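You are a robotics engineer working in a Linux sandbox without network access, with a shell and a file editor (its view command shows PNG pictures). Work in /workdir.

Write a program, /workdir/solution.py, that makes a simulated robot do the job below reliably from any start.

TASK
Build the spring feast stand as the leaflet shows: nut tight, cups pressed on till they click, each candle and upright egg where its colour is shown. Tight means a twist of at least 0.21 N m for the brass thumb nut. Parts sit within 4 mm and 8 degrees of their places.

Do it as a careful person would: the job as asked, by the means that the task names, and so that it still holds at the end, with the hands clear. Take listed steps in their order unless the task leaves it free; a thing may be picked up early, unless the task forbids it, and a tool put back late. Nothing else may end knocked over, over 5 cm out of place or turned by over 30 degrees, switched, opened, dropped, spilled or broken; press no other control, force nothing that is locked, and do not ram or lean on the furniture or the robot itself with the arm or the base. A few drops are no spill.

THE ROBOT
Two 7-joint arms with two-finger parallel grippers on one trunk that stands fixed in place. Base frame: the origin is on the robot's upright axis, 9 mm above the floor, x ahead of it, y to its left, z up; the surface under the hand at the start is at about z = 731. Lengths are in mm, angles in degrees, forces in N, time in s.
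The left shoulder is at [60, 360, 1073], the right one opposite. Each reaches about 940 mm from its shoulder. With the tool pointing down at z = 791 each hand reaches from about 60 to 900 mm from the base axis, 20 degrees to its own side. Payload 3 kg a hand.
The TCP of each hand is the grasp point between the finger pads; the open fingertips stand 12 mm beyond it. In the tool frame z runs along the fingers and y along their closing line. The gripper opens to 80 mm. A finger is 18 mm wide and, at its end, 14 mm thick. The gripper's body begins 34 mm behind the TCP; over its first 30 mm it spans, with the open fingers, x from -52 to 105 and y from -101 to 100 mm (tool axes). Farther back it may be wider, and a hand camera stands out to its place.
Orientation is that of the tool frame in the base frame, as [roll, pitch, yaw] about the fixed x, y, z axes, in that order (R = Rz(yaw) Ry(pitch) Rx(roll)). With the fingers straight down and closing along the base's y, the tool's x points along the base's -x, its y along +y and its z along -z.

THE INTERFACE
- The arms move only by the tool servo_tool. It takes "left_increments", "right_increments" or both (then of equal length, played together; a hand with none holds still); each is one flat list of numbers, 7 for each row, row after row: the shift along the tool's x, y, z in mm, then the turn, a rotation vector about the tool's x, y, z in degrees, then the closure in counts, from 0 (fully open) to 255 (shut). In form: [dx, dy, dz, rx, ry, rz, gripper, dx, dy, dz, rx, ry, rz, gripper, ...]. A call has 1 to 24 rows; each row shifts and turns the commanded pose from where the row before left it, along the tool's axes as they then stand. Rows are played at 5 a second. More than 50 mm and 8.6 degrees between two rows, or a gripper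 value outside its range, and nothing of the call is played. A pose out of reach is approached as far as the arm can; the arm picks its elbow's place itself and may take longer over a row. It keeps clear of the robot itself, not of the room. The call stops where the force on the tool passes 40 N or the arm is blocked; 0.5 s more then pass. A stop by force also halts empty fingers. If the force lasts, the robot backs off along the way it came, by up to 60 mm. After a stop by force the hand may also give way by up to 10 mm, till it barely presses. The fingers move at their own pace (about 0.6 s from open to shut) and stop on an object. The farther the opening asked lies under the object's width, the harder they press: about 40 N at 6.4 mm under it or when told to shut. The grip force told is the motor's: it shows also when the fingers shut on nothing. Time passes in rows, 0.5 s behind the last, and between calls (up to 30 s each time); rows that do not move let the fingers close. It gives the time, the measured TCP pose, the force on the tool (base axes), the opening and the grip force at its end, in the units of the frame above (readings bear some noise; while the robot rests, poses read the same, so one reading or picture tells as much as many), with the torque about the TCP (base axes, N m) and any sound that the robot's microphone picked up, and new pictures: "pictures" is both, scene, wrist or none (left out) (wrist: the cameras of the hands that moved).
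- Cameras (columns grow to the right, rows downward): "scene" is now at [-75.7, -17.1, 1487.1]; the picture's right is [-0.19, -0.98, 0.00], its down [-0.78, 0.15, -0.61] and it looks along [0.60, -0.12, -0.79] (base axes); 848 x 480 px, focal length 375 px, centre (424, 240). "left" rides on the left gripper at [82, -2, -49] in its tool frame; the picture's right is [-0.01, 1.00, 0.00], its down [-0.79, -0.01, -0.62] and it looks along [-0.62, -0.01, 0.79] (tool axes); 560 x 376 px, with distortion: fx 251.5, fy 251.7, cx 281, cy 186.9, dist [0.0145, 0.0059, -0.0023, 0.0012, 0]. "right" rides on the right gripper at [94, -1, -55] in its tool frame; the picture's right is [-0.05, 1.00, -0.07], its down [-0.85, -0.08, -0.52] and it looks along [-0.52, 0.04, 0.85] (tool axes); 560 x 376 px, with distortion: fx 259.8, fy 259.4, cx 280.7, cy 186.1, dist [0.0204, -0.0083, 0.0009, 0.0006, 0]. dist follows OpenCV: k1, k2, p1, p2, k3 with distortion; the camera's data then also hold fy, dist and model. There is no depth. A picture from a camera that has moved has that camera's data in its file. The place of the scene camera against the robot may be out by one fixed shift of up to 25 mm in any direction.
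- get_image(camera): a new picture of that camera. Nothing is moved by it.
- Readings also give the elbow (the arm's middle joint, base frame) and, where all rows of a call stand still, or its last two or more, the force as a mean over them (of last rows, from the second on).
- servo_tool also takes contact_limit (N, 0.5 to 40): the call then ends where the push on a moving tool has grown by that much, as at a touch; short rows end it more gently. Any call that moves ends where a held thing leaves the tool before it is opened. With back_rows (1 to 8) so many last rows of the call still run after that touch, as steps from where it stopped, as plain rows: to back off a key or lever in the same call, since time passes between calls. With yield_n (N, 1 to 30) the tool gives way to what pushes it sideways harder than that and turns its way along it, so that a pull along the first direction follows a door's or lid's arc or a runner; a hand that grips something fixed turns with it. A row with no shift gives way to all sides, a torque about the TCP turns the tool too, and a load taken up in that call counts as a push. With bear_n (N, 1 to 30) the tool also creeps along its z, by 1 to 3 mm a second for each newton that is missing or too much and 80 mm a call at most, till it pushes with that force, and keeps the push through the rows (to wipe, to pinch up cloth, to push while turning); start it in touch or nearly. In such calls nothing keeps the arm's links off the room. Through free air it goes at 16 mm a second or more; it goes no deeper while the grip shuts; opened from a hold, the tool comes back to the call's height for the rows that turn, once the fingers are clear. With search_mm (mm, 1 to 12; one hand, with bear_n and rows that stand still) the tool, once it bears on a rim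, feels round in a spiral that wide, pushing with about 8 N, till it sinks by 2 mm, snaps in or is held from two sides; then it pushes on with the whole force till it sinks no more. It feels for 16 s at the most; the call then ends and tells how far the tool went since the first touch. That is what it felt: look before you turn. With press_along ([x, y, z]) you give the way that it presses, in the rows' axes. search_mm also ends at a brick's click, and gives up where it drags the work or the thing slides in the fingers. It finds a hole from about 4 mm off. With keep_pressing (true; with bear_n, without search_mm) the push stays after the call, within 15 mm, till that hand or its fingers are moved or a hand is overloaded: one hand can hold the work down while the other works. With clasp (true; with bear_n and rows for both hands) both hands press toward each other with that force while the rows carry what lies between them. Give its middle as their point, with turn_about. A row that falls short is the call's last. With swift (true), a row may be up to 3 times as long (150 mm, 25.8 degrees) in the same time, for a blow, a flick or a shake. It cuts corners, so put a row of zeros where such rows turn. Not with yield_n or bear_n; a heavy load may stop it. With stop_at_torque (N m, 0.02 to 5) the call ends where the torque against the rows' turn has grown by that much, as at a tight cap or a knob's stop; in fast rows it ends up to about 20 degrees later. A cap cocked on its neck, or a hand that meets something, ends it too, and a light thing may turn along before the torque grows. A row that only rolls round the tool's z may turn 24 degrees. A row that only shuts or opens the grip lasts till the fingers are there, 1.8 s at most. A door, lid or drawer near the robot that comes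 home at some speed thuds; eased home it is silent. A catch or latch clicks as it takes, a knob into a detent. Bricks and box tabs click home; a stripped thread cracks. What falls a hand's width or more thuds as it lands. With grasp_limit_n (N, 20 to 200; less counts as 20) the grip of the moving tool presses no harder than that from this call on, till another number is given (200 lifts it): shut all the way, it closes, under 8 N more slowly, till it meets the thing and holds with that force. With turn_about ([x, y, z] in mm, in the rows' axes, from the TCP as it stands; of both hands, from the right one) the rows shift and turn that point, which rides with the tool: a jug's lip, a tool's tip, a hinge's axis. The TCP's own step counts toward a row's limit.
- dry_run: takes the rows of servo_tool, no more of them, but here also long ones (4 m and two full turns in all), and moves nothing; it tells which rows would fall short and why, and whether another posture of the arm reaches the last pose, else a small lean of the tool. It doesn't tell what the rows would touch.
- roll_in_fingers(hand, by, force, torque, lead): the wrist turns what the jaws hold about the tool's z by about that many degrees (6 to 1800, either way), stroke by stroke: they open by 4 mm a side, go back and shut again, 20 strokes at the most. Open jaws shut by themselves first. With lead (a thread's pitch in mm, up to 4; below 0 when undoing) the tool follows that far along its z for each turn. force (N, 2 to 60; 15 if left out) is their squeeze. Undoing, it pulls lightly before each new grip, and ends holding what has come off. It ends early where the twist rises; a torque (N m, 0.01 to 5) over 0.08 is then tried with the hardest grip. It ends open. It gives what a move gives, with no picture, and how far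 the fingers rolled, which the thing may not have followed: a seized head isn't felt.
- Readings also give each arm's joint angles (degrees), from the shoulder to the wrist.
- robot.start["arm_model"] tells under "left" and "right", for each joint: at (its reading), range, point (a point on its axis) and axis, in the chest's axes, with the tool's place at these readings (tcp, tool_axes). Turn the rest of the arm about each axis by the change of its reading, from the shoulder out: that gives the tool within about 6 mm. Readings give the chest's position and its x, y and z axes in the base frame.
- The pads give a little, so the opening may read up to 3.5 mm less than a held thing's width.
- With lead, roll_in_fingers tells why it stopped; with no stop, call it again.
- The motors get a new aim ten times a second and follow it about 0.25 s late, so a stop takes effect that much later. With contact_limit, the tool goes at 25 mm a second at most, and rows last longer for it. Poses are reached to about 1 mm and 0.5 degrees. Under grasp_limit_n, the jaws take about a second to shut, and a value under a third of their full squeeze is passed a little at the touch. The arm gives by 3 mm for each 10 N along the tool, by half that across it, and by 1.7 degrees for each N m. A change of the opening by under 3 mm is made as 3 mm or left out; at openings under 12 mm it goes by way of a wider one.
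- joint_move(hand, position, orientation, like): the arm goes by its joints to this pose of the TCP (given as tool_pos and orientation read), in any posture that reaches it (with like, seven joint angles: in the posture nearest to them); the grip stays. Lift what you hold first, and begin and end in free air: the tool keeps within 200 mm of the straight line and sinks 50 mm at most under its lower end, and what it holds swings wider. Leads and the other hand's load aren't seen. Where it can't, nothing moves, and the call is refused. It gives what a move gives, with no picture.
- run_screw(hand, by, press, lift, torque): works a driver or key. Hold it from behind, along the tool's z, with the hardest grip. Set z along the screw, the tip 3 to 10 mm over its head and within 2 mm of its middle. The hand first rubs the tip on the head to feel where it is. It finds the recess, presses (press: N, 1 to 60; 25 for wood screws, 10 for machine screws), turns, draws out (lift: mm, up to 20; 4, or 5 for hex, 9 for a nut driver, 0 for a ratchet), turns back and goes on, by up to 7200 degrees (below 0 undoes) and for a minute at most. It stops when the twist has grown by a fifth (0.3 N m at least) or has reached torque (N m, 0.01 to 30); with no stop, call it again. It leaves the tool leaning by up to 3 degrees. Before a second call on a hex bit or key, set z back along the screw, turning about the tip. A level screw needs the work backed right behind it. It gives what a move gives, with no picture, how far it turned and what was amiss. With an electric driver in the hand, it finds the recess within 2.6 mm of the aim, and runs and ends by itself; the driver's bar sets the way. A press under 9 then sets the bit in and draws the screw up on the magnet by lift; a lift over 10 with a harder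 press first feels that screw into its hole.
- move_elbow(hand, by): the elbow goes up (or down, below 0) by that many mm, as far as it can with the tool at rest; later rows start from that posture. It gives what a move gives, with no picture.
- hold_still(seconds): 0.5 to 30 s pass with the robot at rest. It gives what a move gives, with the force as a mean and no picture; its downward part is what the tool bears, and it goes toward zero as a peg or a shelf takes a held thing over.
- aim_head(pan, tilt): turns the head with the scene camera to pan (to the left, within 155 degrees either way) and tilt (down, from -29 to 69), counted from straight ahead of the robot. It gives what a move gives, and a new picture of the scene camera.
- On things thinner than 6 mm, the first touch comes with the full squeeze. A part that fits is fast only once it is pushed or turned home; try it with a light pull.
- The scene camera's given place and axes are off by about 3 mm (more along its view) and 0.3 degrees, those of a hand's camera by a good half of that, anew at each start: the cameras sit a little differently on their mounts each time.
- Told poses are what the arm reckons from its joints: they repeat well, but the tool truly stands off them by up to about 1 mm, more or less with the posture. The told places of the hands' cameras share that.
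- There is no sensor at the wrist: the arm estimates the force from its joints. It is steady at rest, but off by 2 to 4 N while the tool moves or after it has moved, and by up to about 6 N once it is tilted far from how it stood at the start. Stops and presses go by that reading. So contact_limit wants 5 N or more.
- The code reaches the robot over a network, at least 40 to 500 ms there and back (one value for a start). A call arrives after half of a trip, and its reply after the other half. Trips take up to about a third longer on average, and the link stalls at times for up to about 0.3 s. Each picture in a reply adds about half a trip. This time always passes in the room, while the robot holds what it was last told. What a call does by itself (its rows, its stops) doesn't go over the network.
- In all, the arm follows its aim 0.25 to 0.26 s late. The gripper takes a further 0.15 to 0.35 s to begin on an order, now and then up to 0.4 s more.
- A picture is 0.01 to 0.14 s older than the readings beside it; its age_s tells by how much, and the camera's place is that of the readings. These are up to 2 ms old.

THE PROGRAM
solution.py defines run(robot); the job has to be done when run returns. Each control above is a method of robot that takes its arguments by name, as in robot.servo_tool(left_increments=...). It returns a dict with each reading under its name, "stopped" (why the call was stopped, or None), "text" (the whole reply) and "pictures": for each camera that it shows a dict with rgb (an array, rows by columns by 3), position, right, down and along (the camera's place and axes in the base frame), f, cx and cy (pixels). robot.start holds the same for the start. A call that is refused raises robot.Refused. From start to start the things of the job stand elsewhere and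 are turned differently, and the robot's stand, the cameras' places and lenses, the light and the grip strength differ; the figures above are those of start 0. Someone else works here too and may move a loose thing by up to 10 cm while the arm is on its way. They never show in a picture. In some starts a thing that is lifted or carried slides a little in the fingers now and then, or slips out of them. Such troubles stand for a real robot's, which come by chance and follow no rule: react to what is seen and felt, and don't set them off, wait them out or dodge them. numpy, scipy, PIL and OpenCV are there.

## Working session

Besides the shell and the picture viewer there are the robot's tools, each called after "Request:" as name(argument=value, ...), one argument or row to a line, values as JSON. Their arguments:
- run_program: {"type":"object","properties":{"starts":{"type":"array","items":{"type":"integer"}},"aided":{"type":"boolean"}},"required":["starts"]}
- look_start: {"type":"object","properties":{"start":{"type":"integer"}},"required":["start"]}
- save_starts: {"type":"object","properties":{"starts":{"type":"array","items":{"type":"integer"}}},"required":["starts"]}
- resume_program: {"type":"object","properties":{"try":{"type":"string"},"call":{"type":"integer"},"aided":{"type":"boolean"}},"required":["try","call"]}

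Start 0 reads:
time_s: 0.0
left_tool_pos: [649.4, 130.7, 1020.0]
left_orientation: [-180.0, 0.0, -180.0]
left_wrist_force: [0.0, 0.0, 0.0]
left_moment: [0.0, 0.0, 0.0]
left_gripper_width: 80.1
left_gripper_force: 0.1
left_joint angles: [17.6, 17.1, 4.0, 103.5, -1.4, 59.5, 22.2]
left_elbow: [222.0, 303.2, 1351.0]
right_tool_pos: [491.8, -318.2, 1072.3]
right_orientation: [-180.0, 0.0, -180.0]
right_wrist_force: [0.0, 0.0, 0.0]
right_moment: [0.0, 0.0, 0.0]
right_gripper_width: 80.1
right_gripper_force: 0.1
right_joint angles: [0.9, -19.7, 4.4, 139.4, 1.7, 60.3, 4.2]
right_elbow: [31.0, -354.0, 1397.9]
chest position: [0.1, 0.1, 1072.9]
chest axes: [[1.0, 0.0, 0.0], [0.0, 1.0, 0.0], [0.0, 0.0, 1.0]]
head pan, tilt: [-10.9, 52.4]
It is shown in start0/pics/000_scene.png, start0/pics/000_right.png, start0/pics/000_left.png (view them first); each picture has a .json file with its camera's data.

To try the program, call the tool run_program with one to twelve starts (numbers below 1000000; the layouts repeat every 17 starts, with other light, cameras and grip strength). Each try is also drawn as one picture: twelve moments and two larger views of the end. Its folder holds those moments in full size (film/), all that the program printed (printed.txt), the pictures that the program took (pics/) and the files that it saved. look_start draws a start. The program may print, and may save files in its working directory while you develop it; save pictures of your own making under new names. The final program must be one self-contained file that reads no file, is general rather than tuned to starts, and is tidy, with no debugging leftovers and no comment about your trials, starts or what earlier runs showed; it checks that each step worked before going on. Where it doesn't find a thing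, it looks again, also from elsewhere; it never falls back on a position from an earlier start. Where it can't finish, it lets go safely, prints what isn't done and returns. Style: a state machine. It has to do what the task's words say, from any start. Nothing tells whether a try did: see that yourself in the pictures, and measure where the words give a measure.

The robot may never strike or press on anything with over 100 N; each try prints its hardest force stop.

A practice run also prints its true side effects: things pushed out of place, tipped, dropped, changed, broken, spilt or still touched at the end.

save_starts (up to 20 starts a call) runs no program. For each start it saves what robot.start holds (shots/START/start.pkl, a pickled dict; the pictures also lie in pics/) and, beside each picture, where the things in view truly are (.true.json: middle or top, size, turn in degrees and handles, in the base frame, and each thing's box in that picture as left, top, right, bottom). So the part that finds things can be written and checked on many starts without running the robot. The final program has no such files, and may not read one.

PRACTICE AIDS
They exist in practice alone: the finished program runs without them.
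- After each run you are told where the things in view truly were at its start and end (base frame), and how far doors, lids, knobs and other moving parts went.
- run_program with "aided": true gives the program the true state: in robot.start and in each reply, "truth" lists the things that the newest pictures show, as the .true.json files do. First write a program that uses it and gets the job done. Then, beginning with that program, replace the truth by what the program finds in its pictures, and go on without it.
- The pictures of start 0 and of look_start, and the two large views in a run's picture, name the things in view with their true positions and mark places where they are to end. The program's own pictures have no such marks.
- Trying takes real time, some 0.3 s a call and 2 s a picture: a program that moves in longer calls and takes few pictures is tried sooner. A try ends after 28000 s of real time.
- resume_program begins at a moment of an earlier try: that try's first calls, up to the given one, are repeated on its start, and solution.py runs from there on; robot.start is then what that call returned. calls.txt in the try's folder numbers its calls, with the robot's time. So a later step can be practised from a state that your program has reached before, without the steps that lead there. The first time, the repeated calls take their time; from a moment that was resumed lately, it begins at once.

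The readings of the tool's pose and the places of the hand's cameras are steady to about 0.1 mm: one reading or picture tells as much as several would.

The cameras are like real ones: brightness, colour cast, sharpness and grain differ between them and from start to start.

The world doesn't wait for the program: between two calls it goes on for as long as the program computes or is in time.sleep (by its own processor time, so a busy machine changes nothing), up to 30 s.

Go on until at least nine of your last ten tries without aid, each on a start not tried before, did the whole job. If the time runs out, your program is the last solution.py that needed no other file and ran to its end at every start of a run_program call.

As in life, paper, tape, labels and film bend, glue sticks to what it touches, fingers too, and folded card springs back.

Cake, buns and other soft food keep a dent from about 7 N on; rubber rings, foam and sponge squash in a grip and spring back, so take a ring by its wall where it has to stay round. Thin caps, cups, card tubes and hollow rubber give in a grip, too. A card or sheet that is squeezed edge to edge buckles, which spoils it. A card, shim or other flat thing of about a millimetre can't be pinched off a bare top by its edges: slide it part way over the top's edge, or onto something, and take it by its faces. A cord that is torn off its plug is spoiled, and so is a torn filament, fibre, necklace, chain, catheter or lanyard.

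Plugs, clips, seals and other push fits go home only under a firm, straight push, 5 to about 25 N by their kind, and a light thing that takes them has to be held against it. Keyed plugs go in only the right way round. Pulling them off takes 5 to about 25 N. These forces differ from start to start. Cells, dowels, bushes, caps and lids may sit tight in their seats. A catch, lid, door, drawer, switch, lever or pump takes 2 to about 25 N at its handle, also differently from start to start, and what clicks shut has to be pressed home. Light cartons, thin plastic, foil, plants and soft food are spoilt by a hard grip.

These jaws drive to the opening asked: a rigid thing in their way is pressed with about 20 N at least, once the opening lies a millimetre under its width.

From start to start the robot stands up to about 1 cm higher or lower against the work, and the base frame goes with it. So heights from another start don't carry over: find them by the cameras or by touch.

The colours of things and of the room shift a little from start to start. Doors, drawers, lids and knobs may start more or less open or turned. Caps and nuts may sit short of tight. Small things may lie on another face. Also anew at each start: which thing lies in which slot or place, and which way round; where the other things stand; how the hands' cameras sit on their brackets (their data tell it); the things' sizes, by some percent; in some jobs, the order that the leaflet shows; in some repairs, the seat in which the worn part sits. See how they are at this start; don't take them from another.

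```bash
cd /workdir && ls -laR . | head -50 && cat start0/pics/*.json; nproc; free -g; python3 -c "import cv2, numpy, scipy; print(cv2.__version__, numpy.__version__, scipy.__version__)"; pip list 2>/dev/null
```

```text
.:
total 16
drwxr-xr-x  4 agent agent 4096 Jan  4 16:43 .
drwxr-xr-x 22 root  root  4096 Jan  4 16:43 ..
drwxr-xr-x  2 agent agent 4096 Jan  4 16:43 pics
drwxr-xr-x  3 agent agent 4096 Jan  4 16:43 start0

./pics:
total 8
drwxr-xr-x 2 agent agent 4096 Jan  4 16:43 .
drwxr-xr-x 4 agent agent 4096 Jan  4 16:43 ..

./start0:
total 12
drwxr-xr-x 3 agent agent 4096 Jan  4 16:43 .
drwxr-xr-x 4 agent agent 4096 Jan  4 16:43 ..
drwxr-xr-x 2 agent agent 4096 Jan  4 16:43 pics

./start0/pics:
total 1228
drwxr-xr-x 2 agent agent   4096 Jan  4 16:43 .
drwxr-xr-x 3 agent agent   4096 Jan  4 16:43 ..
-rw-r--r-- 1 agent agent    276 Jan  1  1970 000_left.json
-rw-r--r-- 1 agent agent 291482 Jan  1  1970 000_left.png
-rw-r--r-- 1 agent agent    275 Jan  1  1970 000_right.json
-rw-r--r-- 1 agent agent 307677 Jan  1  1970 000_right.png
-rw-r--r-- 1 agent agent    197 Jan  1  1970 000_scene.json
-rw-r--r-- 1 agent agent 628883 Jan  1  1970 000_scene.png
{"position": [568.5, 130.6, 1068.9], "right": [0.0152, 0.9999, -0.0019], "down": [0.7886, -0.0108, 0.6147], "along": [0.6146, -0.0108, -0.7887], "f": 251.5, "cx": 281.0, "cy": 186.9, "fy": 251.7, "dist": [0.0145, 0.0059, -0.0023, 0.0012, 0], "model": "radial", "age_s": 0.031}{"position": [398.5, -318.6, 1125.5], "right": [0.0491, 0.9963, 0.0703], "down": [0.8535, -0.0783, 0.5152], "along": [0.5187, 0.0348, -0.8543], "f": 259.8, "cx": 280.7, "cy": 186.1, "fy": 259.4, "dist": [0.0204, -0.0083, 0.0009, 0.0006, 0], "model": "radial", "age_s": 0.028}{"position": [-75.7, -17.1, 1487.1], "right": [-0.1899, -0.9818, 0.0], "down":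 [-0.7783, 0.1506, -0.6096], "along": [0.5985, -0.1158, -0.7927], "f": 375.2, "cx": 424.0, "cy": 240.0, "age_s": 0.033}2
               total        used        free      shared  buff/cache   available
Mem:               3           0           3           0           0           3
Swap:              0           0           0
4.12.0 2.3.5 1.16.1
```

View /workdir/start0/pics/000_scene.png

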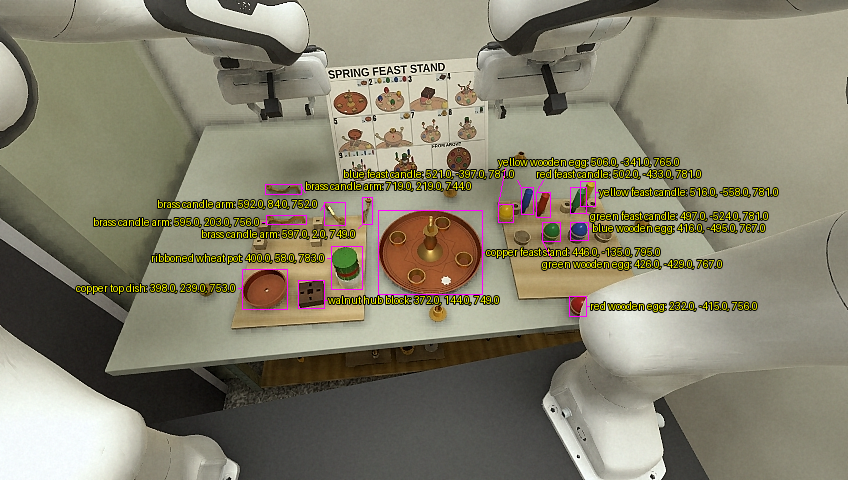

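View /workdir/start0/pics/000_right.png

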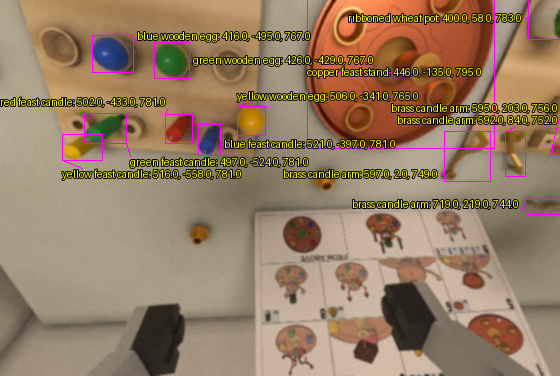

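View /workdir/start0/pics/000_left.png

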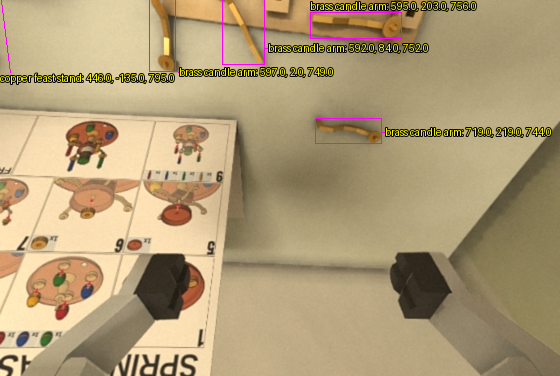

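Request:
save_starts(
  starts=[0,1,2,3,4,5,6,7,8,9,10,11,12,13,14,15,16,17,18,19],
)

```text
shots/0: start.pkl, pics/000_scene.true.json, pics/000_right.true.json, pics/000_left.true.json
shots/1: start.pkl, pics/000_scene.true.json, pics/000_right.true.json, pics/000_left.true.json
shots/2: start.pkl, pics/000_scene.true.json, pics/000_right.true.json, pics/000_left.true.json
shots/3: start.pkl, pics/000_scene.true.json, pics/000_right.true.json, pics/000_left.true.json
shots/4: start.pkl, pics/000_scene.true.json, pics/000_right.true.json, pics/000_left.true.json
shots/5: start.pkl, pics/000_scene.true.json, pics/000_right.true.json, pics/000_left.true.json
shots/6: start.pkl, pics/000_scene.true.json, pics/000_right.true.json, pics/000_left.true.json
shots/7: start.pkl, pics/000_scene.true.json, pics/000_right.true.json, pics/000_left.true.json
shots/8: start.pkl, pics/000_scene.true.json, pics/000_right.true.json, pics/000_left.true.json
shots/9: start.pkl, pics/000_scene.true.json, pics/000_right.true.json, pics/000_left.true.json
shots/10: start.pkl, pics/000_scene.true.json, pics/000_right.true.json, pics/000_left.true.json
shots/11: start.pkl, pics/000_scene.true.json, pics/000_right.true.json, pics/000_left.true.json
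shots/12: start.pkl, pics/000_scene.true.json, pics/000_right.true.json, pics/000_left.true.json
shots/13: start.pkl, pics/000_scene.true.json, pics/000_right.true.json, pics/000_left.true.json
shots/14: start.pkl, pics/000_scene.true.json, pics/000_right.true.json, pics/000_left.true.json
shots/15: start.pkl, pics/000_scene.true.json, pics/000_right.true.json, pics/000_left.true.json
shots/16: start.pkl, pics/000_scene.true.json, pics/000_right.true.json, pics/000_left.true.json
shots/17: start.pkl, pics/000_scene.true.json, pics/000_right.true.json, pics/000_left.true.json
shots/18: start.pkl, pics/000_scene.true.json, pics/000_right.true.json, pics/000_left.true.json
shots/19: start.pkl, pics/000_scene.true.json, pics/000_right.true.json, pics/000_left.true.json
```

Request:
look_start(
  start=1,
)

```text
time_s: 0.0
left_tool_pos: [605.9, 241.3, 1027.5]
left_orientation: [180.0, 0.0, -180.0]
left_wrist_force: [0.0, 0.0, 0.0]
left_moment: [0.0, 0.0, 0.0]
left_gripper_width: 79.9
left_gripper_force: 0.1
left_joint angles: [7.2, 4.4, 5.1, 119.7, -0.5, 55.9, 12.6]
left_elbow: [165.0, 338.9, 1381.9]
right_tool_pos: [547.6, -287.4, 1062.5]
right_orientation: [180.0, 0.0, -180.0]
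right_wrist_force: [0.0, 0.0, 0.0]
right_moment: [0.0, 0.0, 0.0]
right_gripper_width: 79.9
right_gripper_force: 0.0
right_joint angles: [4.1, -8.7, 4.2, 129.9, 0.7, 58.8, 7.9]
right_elbow: [93.1, -352.0, 1398.0]
chest position: [0.0, -0.0, 1073.1]
chest axes: [[1.0, 0.0, 0.0], [0.0, 1.0, 0.0], [0.0, 0.0, 1.0]]
pictures: runs/002_start1/pics/000_scene.png, runs/002_start1/pics/000_right.png, runs/002_start1/pics/000_left.png
```

```bash
cd /workdir && ls shots/0 shots/0/pics; python3 -c "
import json
for c in ['scene','left']:
    d=json.load(open(f'shots/0/pics/000_{c}.true.json'))
    print(type(d))
    for t in (d if isinstance(d,list) else d.items()): print(t)
import pickle
s=pickle.load(open('shots/0/start.pkl','rb'))
for k,v in s.items():
    if k!='pictures': print(k, ':', v)
print({k:(v if k!='rgb' else v.shape) for k,v in s['pictures']['left'].items()})
"; python3 --version; which gcc g++ cc; python3 -c "import torch" ; python3 -c "import sklearn"; python3 -c "import matplotlib"; python3 -c "import numba"; python3 -c "help('modules')" 2>/dev/null | head -90
```

```text
shots/0:
pics
start.pkl

shots/0/pics:
000_left.json
000_left.png
000_left.true.json
000_right.json
000_right.png
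000_right.true.json
000_scene.json
000_scene.png
000_scene.true.json
<class 'dict'>
('time_s', 0.0)
('things', [{'name': 'copper feast stand', 'centre': [446.0, -135.0, 795.0], 'size': [253.0, 253.0, 130.0], 'yaw': -78.0, 'tilt': 0, 'foot_top_z': [731.0, 860.0], 'box': [378, 210, 482, 294]}, {'name': 'walnut hub block', 'centre': [372.0, 144.0, 749.0], 'size': [51.0, 51.0, 20.0], 'yaw': -91.0, 'tilt': 0, 'foot_top_z': [739.0, 759.0], 'box': [298, 280, 324, 308]}, {'name': 'copper top dish', 'centre': [398.0, 239.0, 753.0], 'size': [96.0, 96.0, 28.0], 'yaw': -64.0, 'tilt': 0, 'foot_top_z': [739.0, 767.0], 'box': [242, 269, 287, 309]}, {'name': 'ribboned wheat pot', 'centre': [400.0, 58.0, 783.0], 'size': [55.0, 55.0, 87.0], 'yaw': -112.0, 'tilt': 0, 'foot_top_z': [739.0, 826.0], 'box': [331, 246, 362, 289]}, {'name': 'brass candle arm', 'centre': [719.0, 219.0, 744.0], 'size': [89.0, 18.0, 37.0], 'yaw': 77.0, 'tilt': 6, 'foot_top_z': [721.0, 768.0], 'box': [265, 184, 301, 194]}, {'name': 'red feast candle', 'centre': [502.0, -433.0, 781.0], 'size': [20.0, 20.0, 84.0], 'yaw': -96.0, 'tilt': 0, 'foot_top_z': [739.0, 823.0], 'box': [536, 192, 550, 217]}, {'name': 'red wooden egg', 'centre': [232.0, -415.0, 756.0], 'size': [39.0, 39.0, 51.0], 'yaw': 89.0, 'tilt': 0, 'foot_top_z': [731.0, 782.0], 'box': [569, 296, 586, 316]}, {'name': 'brass candle arm', 'centre': [592.0, 84.0, 752.0], 'size': [89.0, 18.0, 37.0], 'yaw': -151.0, 'tilt': 0, 'foot_top_z': [734.0, 770.0], 'box': [324, 202, 345, 225]}, {'name': 'blue feast candle', 'centre': [521.0, -397.0, 781.0], 'size': [20.0, 20.0, 84.0], 'yaw': -153.0, 'tilt': 0, 'foot_top_z': [739.0, 823.0], 'box': [521, 187, 533, 214]}, {'name': 'blue wooden egg', 'centre': [416.0, -495.0, 767.0], 'size': [39.0, 39.0, 51.0], 'yaw': 162.0, 'tilt':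 0, 'foot_top_z': [742.0, 793.0], 'box': [570, 222, 588, 240]}, {'name': 'brass candle arm', 'centre': [595.0, 203.0, 756.0], 'size': [89.0, 18.0, 37.0], 'yaw': 83.0, 'tilt': 2, 'foot_top_z': [736.0, 776.0], 'box': [266, 215, 306, 224]}, {'name': 'green feast candle', 'centre': [497.0, -524.0, 781.0], 'size': [20.0, 20.0, 84.0], 'yaw': 23.0, 'tilt': 0, 'foot_top_z': [739.0, 823.0], 'box': [570, 187, 586, 213]}, {'name': 'green wooden egg', 'centre': [426.0, -429.0, 767.0], 'size': [39.0, 39.0, 51.0], 'yaw': 81.0, 'tilt': 0, 'foot_top_z': [742.0, 793.0], 'box': [542, 222, 560, 241]}, {'name': 'brass candle arm', 'centre': [597.0, 2.0, 749.0], 'size': [89.0, 18.0, 37.0], 'yaw': -14.0, 'tilt': 23, 'foot_top_z': [715.0, 783.0], 'box': [362, 197, 372, 224]}, {'name': 'yellow feast candle', 'centre': [516.0, -558.0, 781.0], 'size': [20.0, 20.0, 84.0], 'yaw': 126.0, 'tilt': 0, 'foot_top_z': [739.0, 823.0], 'box': [580, 181, 595, 206]}, {'name': 'yellow wooden egg', 'centre': [506.0, -341.0, 765.0], 'size': [39.0, 39.0, 51.0], 'yaw': -114.0, 'tilt': 0, 'foot_top_z': [739.0, 791.0], 'box': [498, 204, 513, 222]}])
<class 'dict'>
('time_s', 0.0)
('things', [{'name': 'copper feast stand', 'centre': [446.0, -135.0, 795.0], 'size': [253.0, 253.0, 130.0], 'yaw': -78.0, 'tilt': 0, 'foot_top_z': [731.0, 860.0], 'box': [-11, -13, 32, -8]}, {'name': 'walnut hub block', 'centre': [372.0, 144.0, 749.0], 'size': [51.0, 51.0, 20.0], 'yaw': -91.0, 'tilt': 0, 'foot_top_z': [739.0, 759.0]}, {'name': 'copper top dish', 'centre': [398.0, 239.0, 753.0], 'size': [96.0, 96.0, 28.0], 'yaw': -64.0, 'tilt': 0, 'foot_top_z': [739.0, 767.0]}, {'name': 'ribboned wheat pot', 'centre': [400.0, 58.0, 783.0], 'size': [55.0, 55.0, 87.0], 'yaw': -112.0, 'tilt': 0, 'foot_top_z': [739.0, 826.0]}, {'name': 'brass candle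 arm', 'centre': [719.0, 219.0, 744.0], 'size': [89.0, 18.0, 37.0], 'yaw': 77.0, 'tilt': 6, 'foot_top_z': [721.0, 768.0], 'box': [315, 118, 381, 143]}, {'name': 'red feast candle', 'centre': [502.0, -433.0, 781.0], 'size': [20.0, 20.0, 84.0], 'yaw': -96.0, 'tilt': 0, 'foot_top_z': [739.0, 823.0]}, {'name': 'red wooden egg', 'centre': [232.0, -415.0, 756.0], 'size': [39.0, 39.0, 51.0], 'yaw': 89.0, 'tilt': 0, 'foot_top_z': [731.0, 782.0]}, {'name': 'brass candle arm', 'centre': [592.0, 84.0, 752.0], 'size': [89.0, 18.0, 37.0], 'yaw': -151.0, 'tilt': 0, 'foot_top_z': [734.0, 770.0], 'box': [222, -6, 264, 64]}, {'name': 'blue feast candle', 'centre': [521.0, -397.0, 781.0], 'size': [20.0, 20.0, 84.0], 'yaw': -153.0, 'tilt': 0, 'foot_top_z': [739.0, 823.0]}, {'name': 'blue wooden egg', 'centre': [416.0, -495.0, 767.0], 'size': [39.0, 39.0, 51.0], 'yaw': 162.0, 'tilt': 0, 'foot_top_z': [742.0, 793.0]}, {'name': 'brass candle arm', 'centre': [595.0, 203.0, 756.0], 'size': [89.0, 18.0, 37.0], 'yaw': 83.0, 'tilt': 2, 'foot_top_z': [736.0, 776.0], 'box': [310, 12, 401, 38]}, {'name': 'green feast candle', 'centre': [497.0, -524.0, 781.0], 'size': [20.0, 20.0, 84.0], 'yaw': 23.0, 'tilt': 0, 'foot_top_z': [739.0, 823.0]}, {'name': 'green wooden egg', 'centre': [426.0, -429.0, 767.0], 'size': [39.0, 39.0, 51.0], 'yaw': 81.0, 'tilt': 0, 'foot_top_z': [742.0, 793.0]}, {'name': 'brass candle arm', 'centre': [597.0, 2.0, 749.0], 'size': [89.0, 18.0, 37.0], 'yaw': -14.0, 'tilt': 23, 'foot_top_z': [715.0, 783.0], 'box': [149, -7, 175, 71]}, {'name': 'yellow feast candle', 'centre': [516.0, -558.0, 781.0], 'size': [20.0, 20.0, 84.0], 'yaw': 126.0, 'tilt': 0, 'foot_top_z': [739.0, 823.0]}, {'name': 'yellow wooden egg', 'centre': [506.0, -341.0, 765.0], 'size': [39.0, 39.0, 51.0], 'yaw': -114.0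, 'tilt': 0, 'foot_top_z': [739.0, 791.0]}])
stopped : None
text : time_s: 0.0
left_tool_pos: [649.4, 130.7, 1020.0]
left_orientation: [-180.0, 0.0, -180.0]
left_wrist_force: [0.0, 0.0, 0.0]
left_moment: [0.0, 0.0, 0.0]
left_gripper_width: 80.1
left_gripper_force: 0.1
left_joint angles: [17.6, 17.1, 4.0, 103.5, -1.4, 59.5, 22.2]
left_elbow: [222.0, 303.2, 1351.0]
right_tool_pos: [491.8, -318.2, 1072.3]
right_orientation: [-180.0, 0.0, -180.0]
right_wrist_force: [0.0, 0.0, 0.0]
right_moment: [0.0, 0.0, 0.0]
right_gripper_width: 80.1
right_gripper_force: 0.1
right_joint angles: [0.9, -19.7, 4.4, 139.4, 1.7, 60.3, 4.2]
right_elbow: [31.0, -354.0, 1397.9]
chest position: [0.1, 0.1, 1072.9]
chest axes: [[1.0, 0.0, 0.0], [0.0, 1.0, 0.0], [0.0, 0.0, 1.0]]
head pan, tilt: [-10.9, 52.4]
time_s : 0.0
left_tool_pos : [649.4, 130.7, 1020.0]
left_orientation : [-180.0, 0.0, -180.0]
left_wrist_force : [0.0, 0.0, 0.0]
left_moment : [0.0, 0.0, 0.0]
left_gripper_width : 80.1
left_gripper_force : 0.1
left_joint angles : [17.6, 17.1, 4.0, 103.5, -1.4, 59.5, 22.2]
left_elbow : [222.0, 303.2, 1351.0]
right_tool_pos : [491.8, -318.2, 1072.3]
right_orientation : [-180.0, 0.0, -180.0]
right_wrist_force : [0.0, 0.0, 0.0]
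right_moment : [0.0, 0.0, 0.0]
right_gripper_width : 80.1
right_gripper_force : 0.1
right_joint angles : [0.9, -19.7, 4.4, 139.4, 1.7, 60.3, 4.2]
right_elbow : [31.0, -354.0, 1397.9]
chest position : [0.1, 0.1, 1072.9]
chest axes : [[1.0, 0.0, 0.0], [0.0, 1.0, 0.0], [0.0, 0.0, 1.0]]
head pan, tilt : [-10.9, 52.4]
arm_model : {'left': {'at': [17.63, 17.09, 4.0, 103.47, -1.37, 59.49, 22.16], 'range': [[-164.0, 164.0], [-99.0, 99.0], [-164.0, 164.0], [6.0, 174.0], [-164.0, 164.0], [-33.0, 179.0], [-209.0, 119.0]], 'point': [[60.0, 360.0, 0.0], [60.0, 360.0, 0.0], [148.5, 331.9, 302.1], [221.7, 302.6, 277.9], [567.7, 163.9, 154.0], [567.7, 163.9, 154.0], [649.2, 130.7, 47.0]], 'axis': [[0.0, 0.0, -1.0], [0.3029, 0.953, 0.0], [-0.28, 0.089, -0.9559], [0.3657, 0.9305, -0.0205], [-0.798, 0.3247, 0.5077], [0.377, 0.9262, 0.0001], [0.0, -0.0001, 1.0]], 'slides': [False, False, False, False, False, False, False], 'tcp': [649.2, 130.7, -53.0], 'tool_axes': [[-1.0, -0.0001, 0.0], [-0.0001, 1.0, 0.0001], [0.0, 0.0001, -1.0]]}, 'right': {'at': [0.92, -19.72, 4.36, 139.41, 1.67, 60.26, 4.19], 'range': [[-164.0, 164.0], [-99.0, 99.0], [-164.0, 164.0], [6.0, 174.0], [-164.0, 164.0], [-33.0, 179.0], [-209.0, 119.0]], 'point': [[60.0, -360.0, 0.0], [60.0, -360.0, 0.0], [-46.6, -361.7, 297.5], [30.7, -354.2, 325.2], [403.9, -324.5, 206.4], [403.9, -324.5, 206.4], [491.7, -318.1, 99.4]], 'axis': [[0.0, 0.0, 1.0], [-0.016, 0.9999, 0.0], [-0.3374, -0.0054, 0.9414], [-0.0875, 0.9958, -0.0257], [0.866, 0.0633, -0.4959], [-0.0731, 0.9973, -0.0004], [0.0002, -0.0003, -1.0]], 'slides': [False, False, False, False, False, False, False], 'tcp': [491.7, -318.1, -0.6], 'tool_axes': [[-1.0, -0.0001, -0.0002], [-0.0001, 1.0, -0.0003], [0.0002, -0.0003, -1.0]]}}
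{'position': array([ 568.5,  130.6, 1068.9]), 'right': array([ 0.0152,  0.9999, -0.0019]), 'down': array([ 0.7886, -0.0108,  0.6147]), 'along': array([ 0.6146, -0.0108, -0.7887]), 'f': 251.5, 'cx': 281.0, 'cy': 186.9, 'fy': 251.7, 'dist': array([ 0.0145,  0.0059, -0.0023,  0.0012,  0.    ]), 'model': 'radial', 'age_s': 0.031, 'rgb': (376, 560, 3)}
Python 3.13.15

Please wait a moment while I gather a list of all available modules...

OpenGL              _stat               fcntl               readline
PIL                 _statistics         filecmp             reprlib
__future__          _string             fileinput           resource
__hello__           _strptime           fnmatch             rlcompleter
__phello__          _struct             fractions           robot_link
_abc                _suggestions        fsspec              runpy
_aix_support        _symtable           ftplib              sched
_android_support    _sysconfig          functools           scipy
_apple_support      _sysconfigdata__linux_x86_64-linux-gnu gc                  secrets
_ast                _testbuffer         genericpath         select
_asyncio            _testcapi           getopt              selectors
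_bisect             _testclinic         getpass             shelve
_blake2             _testclinic_limited gettext             shlex
_bz2                _testexternalinspection glfw                shutil
_codecs             _testimportmultiple glob                signal
_codecs_cn          _testinternalcapi   graphlib            site
_codecs_hk          _testlimitedcapi    grp                 smtplib
_codecs_iso2022     _testmultiphase     gzip                socket
_codecs_jp          _testsinglephase    hashlib             socketserver
_codecs_kr          _thread             heapq               sqlite3
_codecs_tw          _threading_local    hmac                sre_compile
_collections        _tokenize           html                sre_constants
_collections_abc    _tracemalloc        http                sre_parse
_colorize           _typing             idlelib             ssl
_compat_pickle      _uuid               imaplib             stat
_compression        _warnings           importlib           statistics
_contextvars        _weakref            importlib_resources string
_csv                _weakrefset         inspect             stringprep
_ctypes             _xxtestfuzz         io                  struct
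_ctypes_test        _zoneinfo           ipaddress           subprocess
_curses             abc                 itertools           symtable
_curses_panel       absl                json                sys
_datetime           antigravity         keyword             sysconfig
_dbm                argparse            linecache           syslog
_decimal            array               locale              tabnanny
_elementtree        ast                 logging             tarfile
_functools          asyncio             lzma                tempfile
_gdbm               atexit              mailbox             termios
_hashlib            base64              marshal             test
_heapq              bdb                 math                textwrap
_imp                binascii            mimetypes           this
_interpchannels     bisect              mmap                threading
_interpqueues       builtins            modulefinder        time
_interpreters       bz2                 mujoco              timeit
_io                 cProfile            multiprocessing     tkinter
_ios_support        calendar            netrc               token
_json               cmath               ntpath              tokenize
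_locale             cmd                 nturl2path          tomllib
_lsprof             code                numbers             trace
_lzma               codecs              numpy               traceback
_markupbase         codeop              opcode              tracemalloc
_md5                collections         operator            tty
_multibytecodec     colorsys            optparse            turtle
_multiprocessing    compileall          os                  turtledemo
_opcode             concurrent          pathlib             types
_opcode_metadata    configparser        pdb                 typing
_operator           contextlib          pickle              typing_extensions
_osx_support        contextvars         pickletools         unicodedata
_pickle             copy                pkgutil             unittest
_posixshmem         copyreg             platform            urllib
_posixsubprocess    csv                 plistlib            uuid
_py_abc             ctypes              poplib              venv
_pydatetime         curses              posix               warnings
_pydecimal          cv2                 posixpath           wave
_pyio               dataclasses         pprint              weakref
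_pylong             datetime            profile             webbrowser
_pyrepl             dbm                 pstats              wsgiref
_queue              decimal             pty                 xml
_random             difflib             pwd                 xmlrpc
_sha1               dis                 py_compile          xxlimited
_sha2               doctest             pyclbr              xxlimited_35
_sha3               email               pydoc               xxsubtype
_signal             encodings           pydoc_data          zipapp
_sitebuiltins       ensurepip           pyexpat             zipfile
_socket             enum                queue               zipimport
_sqlite3            errno               quopri              zipp
_sre                etils               random              zlib
_ssl                faulthandler        re                  zoneinfo

Enter any module name to get more help.  Or, type "modules spam" to search
for modules whose name or summary contain the string "spam".
which: no gcc in (/usr/local/sbin:/usr/local/bin:/usr/sbin:/usr/bin:/sbin:/bin)
which: no g++ in (/usr/local/sbin:/usr/local/bin:/usr/sbin:/usr/bin:/sbin:/bin)
which: no cc in (/usr/local/sbin:/usr/local/bin:/usr/sbin:/usr/bin:/sbin:/bin)
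Traceback (most recent call last):
  File "<string>", line 1, in <module>
    import torch
ModuleNotFoundError: No module named 'torch'
Traceback (most recent call last):
  File "<string>", line 1, in <module>
    import sklearn
ModuleNotFoundError: No module named 'sklearn'
Traceback (most recent call last):
  File "<string>", line 1, in <module>
    import matplotlib
ModuleNotFoundError: No module named 'matplotlib'
Traceback (most recent call last):
  File "<string>", line 1, in <module>
    import numba
ModuleNotFoundError: No module named 'numba'
```

View /workdir/runs/002_start1/pics/000_scene.png

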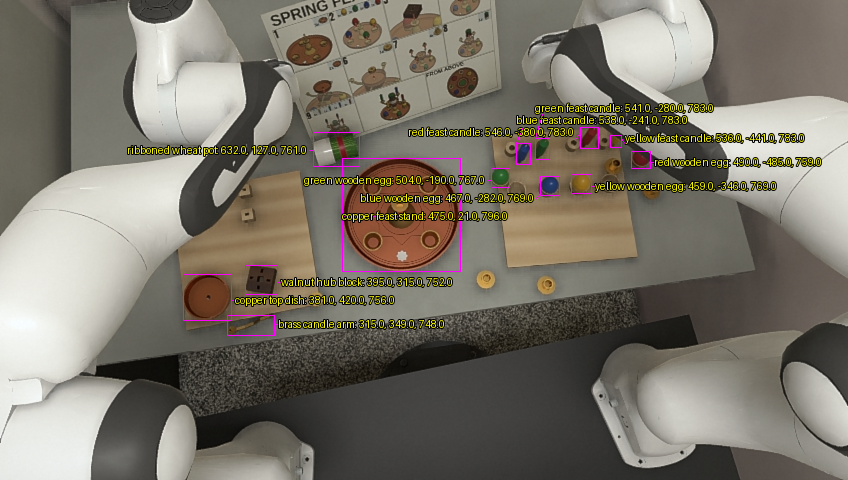

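```bash
cd /workdir && mkdir -p v && python3 -c "
import cv2, numpy as np
for k in range(0,5):
    ims=[cv2.imread(f'shots/{i}/pics/000_scene.png') for i in range(4*k,4*k+4)]
    cv2.imwrite(f'v/m{k}.png', np.vstack([np.hstack(ims[:2]),np.hstack(ims[2:])]))
import json
for i in range(20):
    seen={}
    for c in ['scene','left','right']:
        for t in json.load(open(f'shots/{i}/pics/000_{c}.true.json'))['things']:
            seen[(t['name'],tuple(t['centre']))]=t
    print('---',i)
    for k in sorted(seen):
        t=seen[k]
        if i<3 or t['tilt']>3 and 'arm' not in t['name'] or 'stand' in t['name']:
            print('  ',t['name'],t['centre'],t['size'],t['yaw'],t['tilt'],t['foot_top_z'], {a:b for a,b in t.items() if a not in ('name','centre','size','yaw','tilt','foot_top_z','box')})
"
```

```text
--- 0
   blue feast candle [521.0, -397.0, 781.0] [20.0, 20.0, 84.0] -153.0 0 [739.0, 823.0] {}
   blue wooden egg [416.0, -495.0, 767.0] [39.0, 39.0, 51.0] 162.0 0 [742.0, 793.0] {}
   brass candle arm [592.0, 84.0, 752.0] [89.0, 18.0, 37.0] -151.0 0 [734.0, 770.0] {}
   brass candle arm [595.0, 203.0, 756.0] [89.0, 18.0, 37.0] 83.0 2 [736.0, 776.0] {}
   brass candle arm [597.0, 2.0, 749.0] [89.0, 18.0, 37.0] -14.0 23 [715.0, 783.0] {}
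   brass candle arm [719.0, 219.0, 744.0] [89.0, 18.0, 37.0] 77.0 6 [721.0, 768.0] {}
   copper feast stand [446.0, -135.0, 795.0] [253.0, 253.0, 130.0] -78.0 0 [731.0, 860.0] {}
   copper top dish [398.0, 239.0, 753.0] [96.0, 96.0, 28.0] -64.0 0 [739.0, 767.0] {}
   green feast candle [497.0, -524.0, 781.0] [20.0, 20.0, 84.0] 23.0 0 [739.0, 823.0] {}
   green wooden egg [426.0, -429.0, 767.0] [39.0, 39.0, 51.0] 81.0 0 [742.0, 793.0] {}
   red feast candle [502.0, -433.0, 781.0] [20.0, 20.0, 84.0] -96.0 0 [739.0, 823.0] {}
   red wooden egg [232.0, -415.0, 756.0] [39.0, 39.0, 51.0] 89.0 0 [731.0, 782.0] {}
   ribboned wheat pot [400.0, 58.0, 783.0] [55.0, 55.0, 87.0] -112.0 0 [739.0, 826.0] {}
   walnut hub block [372.0, 144.0, 749.0] [51.0, 51.0, 20.0] -91.0 0 [739.0, 759.0] {}
   yellow feast candle [516.0, -558.0, 781.0] [20.0, 20.0, 84.0] 126.0 0 [739.0, 823.0] {}
   yellow wooden egg [506.0, -341.0, 765.0] [39.0, 39.0, 51.0] -114.0 0 [739.0, 791.0] {}
--- 1
   blue feast candle [538.0, -241.0, 783.0] [19.0, 19.0, 80.0] -26.0 0 [743.0, 823.0] {}
   blue wooden egg [467.0, -282.0, 769.0] [38.0, 38.0, 49.0] -35.0 0 [745.0, 794.0] {}
   brass candle arm [315.0, 349.0, 748.0] [85.0, 17.0, 35.0] 100.0 6 [725.0, 770.0] {}
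   brass candle arm [498.0, 505.0, 749.0] [85.0, 17.0, 35.0] 93.0 16 [721.0, 778.0] {}
   brass candle arm [718.0, 237.0, 748.0] [85.0, 17.0, 35.0] 172.0 6 [725.0, 770.0] {}
   brass candle arm [798.0, 312.0, 748.0] [85.0, 17.0, 35.0] 161.0 6 [725.0, 770.0] {}
   copper feast stand [475.0, 21.0, 796.0] [242.0, 242.0, 124.0] -100.0 0 [734.0, 858.0] {}
   copper top dish [381.0, 420.0, 756.0] [92.0, 92.0, 26.0] -121.0 0 [743.0, 769.0] {}
   green feast candle [541.0, -280.0, 783.0] [19.0, 19.0, 80.0] 118.0 0 [743.0, 823.0] {}
   green wooden egg [504.0, -190.0, 767.0] [38.0, 38.0, 49.0] -53.0 0 [743.0, 792.0] {}
   red feast candle [546.0, -380.0, 783.0] [19.0, 19.0, 80.0] 81.0 0 [743.0, 823.0] {}
   red wooden egg [490.0, -485.0, 759.0] [38.0, 38.0, 49.0] 120.0 0 [734.0, 783.0] {}
   ribboned wheat pot [632.0, 127.0, 761.0] [53.0, 53.0, 83.0] -176.0 91 [726.0, 795.0] {}
   walnut hub block [395.0, 315.0, 752.0] [49.0, 49.0, 19.0] 70.0 0 [743.0, 762.0] {}
   yellow feast candle [536.0, -441.0, 783.0] [19.0, 19.0, 80.0] 33.0 0 [743.0, 823.0] {}
   yellow wooden egg [459.0, -346.0, 769.0] [38.0, 38.0, 49.0] 87.0 0 [745.0, 794.0] {}
--- 2
   blue feast candle [581.0, -300.0, 781.0] [20.0, 20.0, 84.0] -168.0 0 [739.0, 823.0] {}
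   blue wooden egg [510.0, -277.0, 767.0] [39.0, 39.0, 51.0] 132.0 0 [741.0, 792.0] {}
   brass candle arm [488.0, 222.0, 753.0] [89.0, 18.0, 36.0] -39.0 6 [730.0, 776.0] {}
   brass candle arm [531.0, 185.0, 753.0] [89.0, 18.0, 36.0] 171.0 6 [730.0, 776.0] {}
   brass candle arm [614.0, 477.0, 744.0] [89.0, 18.0, 36.0] 1.0 6 [721.0, 767.0] {}
   brass candle arm [644.0, 215.0, 753.0] [89.0, 18.0, 36.0] 22.0 6 [730.0, 776.0] {}
   copper feast stand [519.0, -10.0, 795.0] [252.0, 252.0, 129.0] -90.0 0 [730.0, 860.0] {}
   copper top dish [446.0, 374.0, 753.0] [96.0, 96.0, 28.0] 61.0 0 [739.0, 767.0] {}
   green feast candle [600.0, -415.0, 781.0] [20.0, 20.0, 84.0] 44.0 0 [739.0, 823.0] {}
   green wooden egg [496.0, -342.0, 767.0] [39.0, 39.0, 51.0] 172.0 0 [741.0, 792.0] {}
   red feast candle [568.0, -370.0, 781.0] [20.0, 20.0, 84.0] -32.0 0 [739.0, 823.0] {}
   red wooden egg [636.0, -487.0, 756.0] [39.0, 39.0, 51.0] -126.0 0 [730.0, 782.0] {}
   ribboned wheat pot [800.0, 403.0, 758.0] [55.0, 55.0, 86.0] -87.0 91 [718.0, 797.0] {}
   walnut hub block [417.0, 282.0, 749.0] [51.0, 51.0, 20.0] -161.0 0 [739.0, 759.0] {}
   yellow feast candle [615.0, -230.0, 781.0] [20.0, 20.0, 84.0] -90.0 0 [739.0, 823.0] {}
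   yellow wooden egg [472.0, -219.0, 765.0] [39.0, 39.0, 51.0] -143.0 0 [739.0, 790.0] {}
--- 3
   copper feast stand [470.0, -133.0, 798.0] [249.0, 249.0, 127.0] -107.0 0 [735.0, 862.0] {}
--- 4
   copper feast stand [577.0, -88.0, 799.0] [250.0, 250.0, 128.0] -82.0 0 [735.0, 862.0] {}
--- 5
   copper feast stand [535.0, 106.0, 808.0] [256.0, 256.0, 131.0] -90.0 0 [742.0, 873.0] {}
   ribboned wheat pot [849.0, 528.0, 770.0] [56.0, 56.0, 88.0] -106.0 91 [731.0, 808.0] {}
--- 6
   copper feast stand [490.0, -96.0, 808.0] [238.0, 238.0, 122.0] -101.0 0 [747.0, 869.0] {}
--- 7
   copper feast stand [424.0, 58.0, 812.0] [245.0, 245.0, 125.0] -90.0 0 [749.0, 875.0] {}
--- 8
   copper feast stand [447.0, -52.0, 808.0] [254.0, 254.0, 130.0] -82.0 0 [743.0, 873.0] {}
--- 9
   copper feast stand [540.0, -142.0, 800.0] [238.0, 238.0, 122.0] -82.0 0 [739.0, 861.0] {}
--- 10
   copper feast stand [495.0, 27.0, 796.0] [253.0, 253.0, 129.0] -76.0 0 [731.0, 861.0] {}
--- 11
   copper feast stand [550.0, 81.0, 807.0] [257.0, 257.0, 132.0] -96.0 0 [741.0, 873.0] {}
--- 12
   copper feast stand [576.0, -26.0, 797.0] [250.0, 250.0, 128.0] -96.0 0 [733.0, 861.0] {}
--- 13
   copper feast stand [551.0, -121.0, 810.0] [258.0, 258.0, 132.0] -97.0 0 [744.0, 876.0] {}
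--- 14
   copper feast stand [484.0, 116.0, 805.0] [241.0, 241.0, 123.0] -101.0 0 [743.0, 866.0] {}
--- 15
   copper feast stand [485.0, 140.0, 801.0] [241.0, 241.0, 123.0] -87.0 0 [739.0, 863.0] {}
--- 16
   copper feast stand [558.0, -1.0, 793.0] [243.0, 243.0, 124.0] -82.0 0 [731.0, 855.0] {}
   red wooden egg [720.0, -174.0, 749.0] [38.0, 38.0, 49.0] -44.0 99 [719.0, 779.0] {}
--- 17
   copper feast stand [446.0, -135.0, 795.0] [253.0, 253.0, 130.0] -78.0 0 [731.0, 860.0] {}
--- 18
   copper feast stand [475.0, 21.0, 796.0] [242.0, 242.0, 124.0] -100.0 0 [734.0, 858.0] {}
   ribboned wheat pot [632.0, 127.0, 761.0] [53.0, 53.0, 83.0] -176.0 91 [726.0, 795.0] {}
--- 19
   copper feast stand [519.0, -10.0, 795.0] [252.0, 252.0, 129.0] -90.0 0 [730.0, 860.0] {}
   ribboned wheat pot [800.0, 403.0, 758.0] [55.0, 55.0, 86.0] -87.0 91 [718.0, 797.0] {}
```

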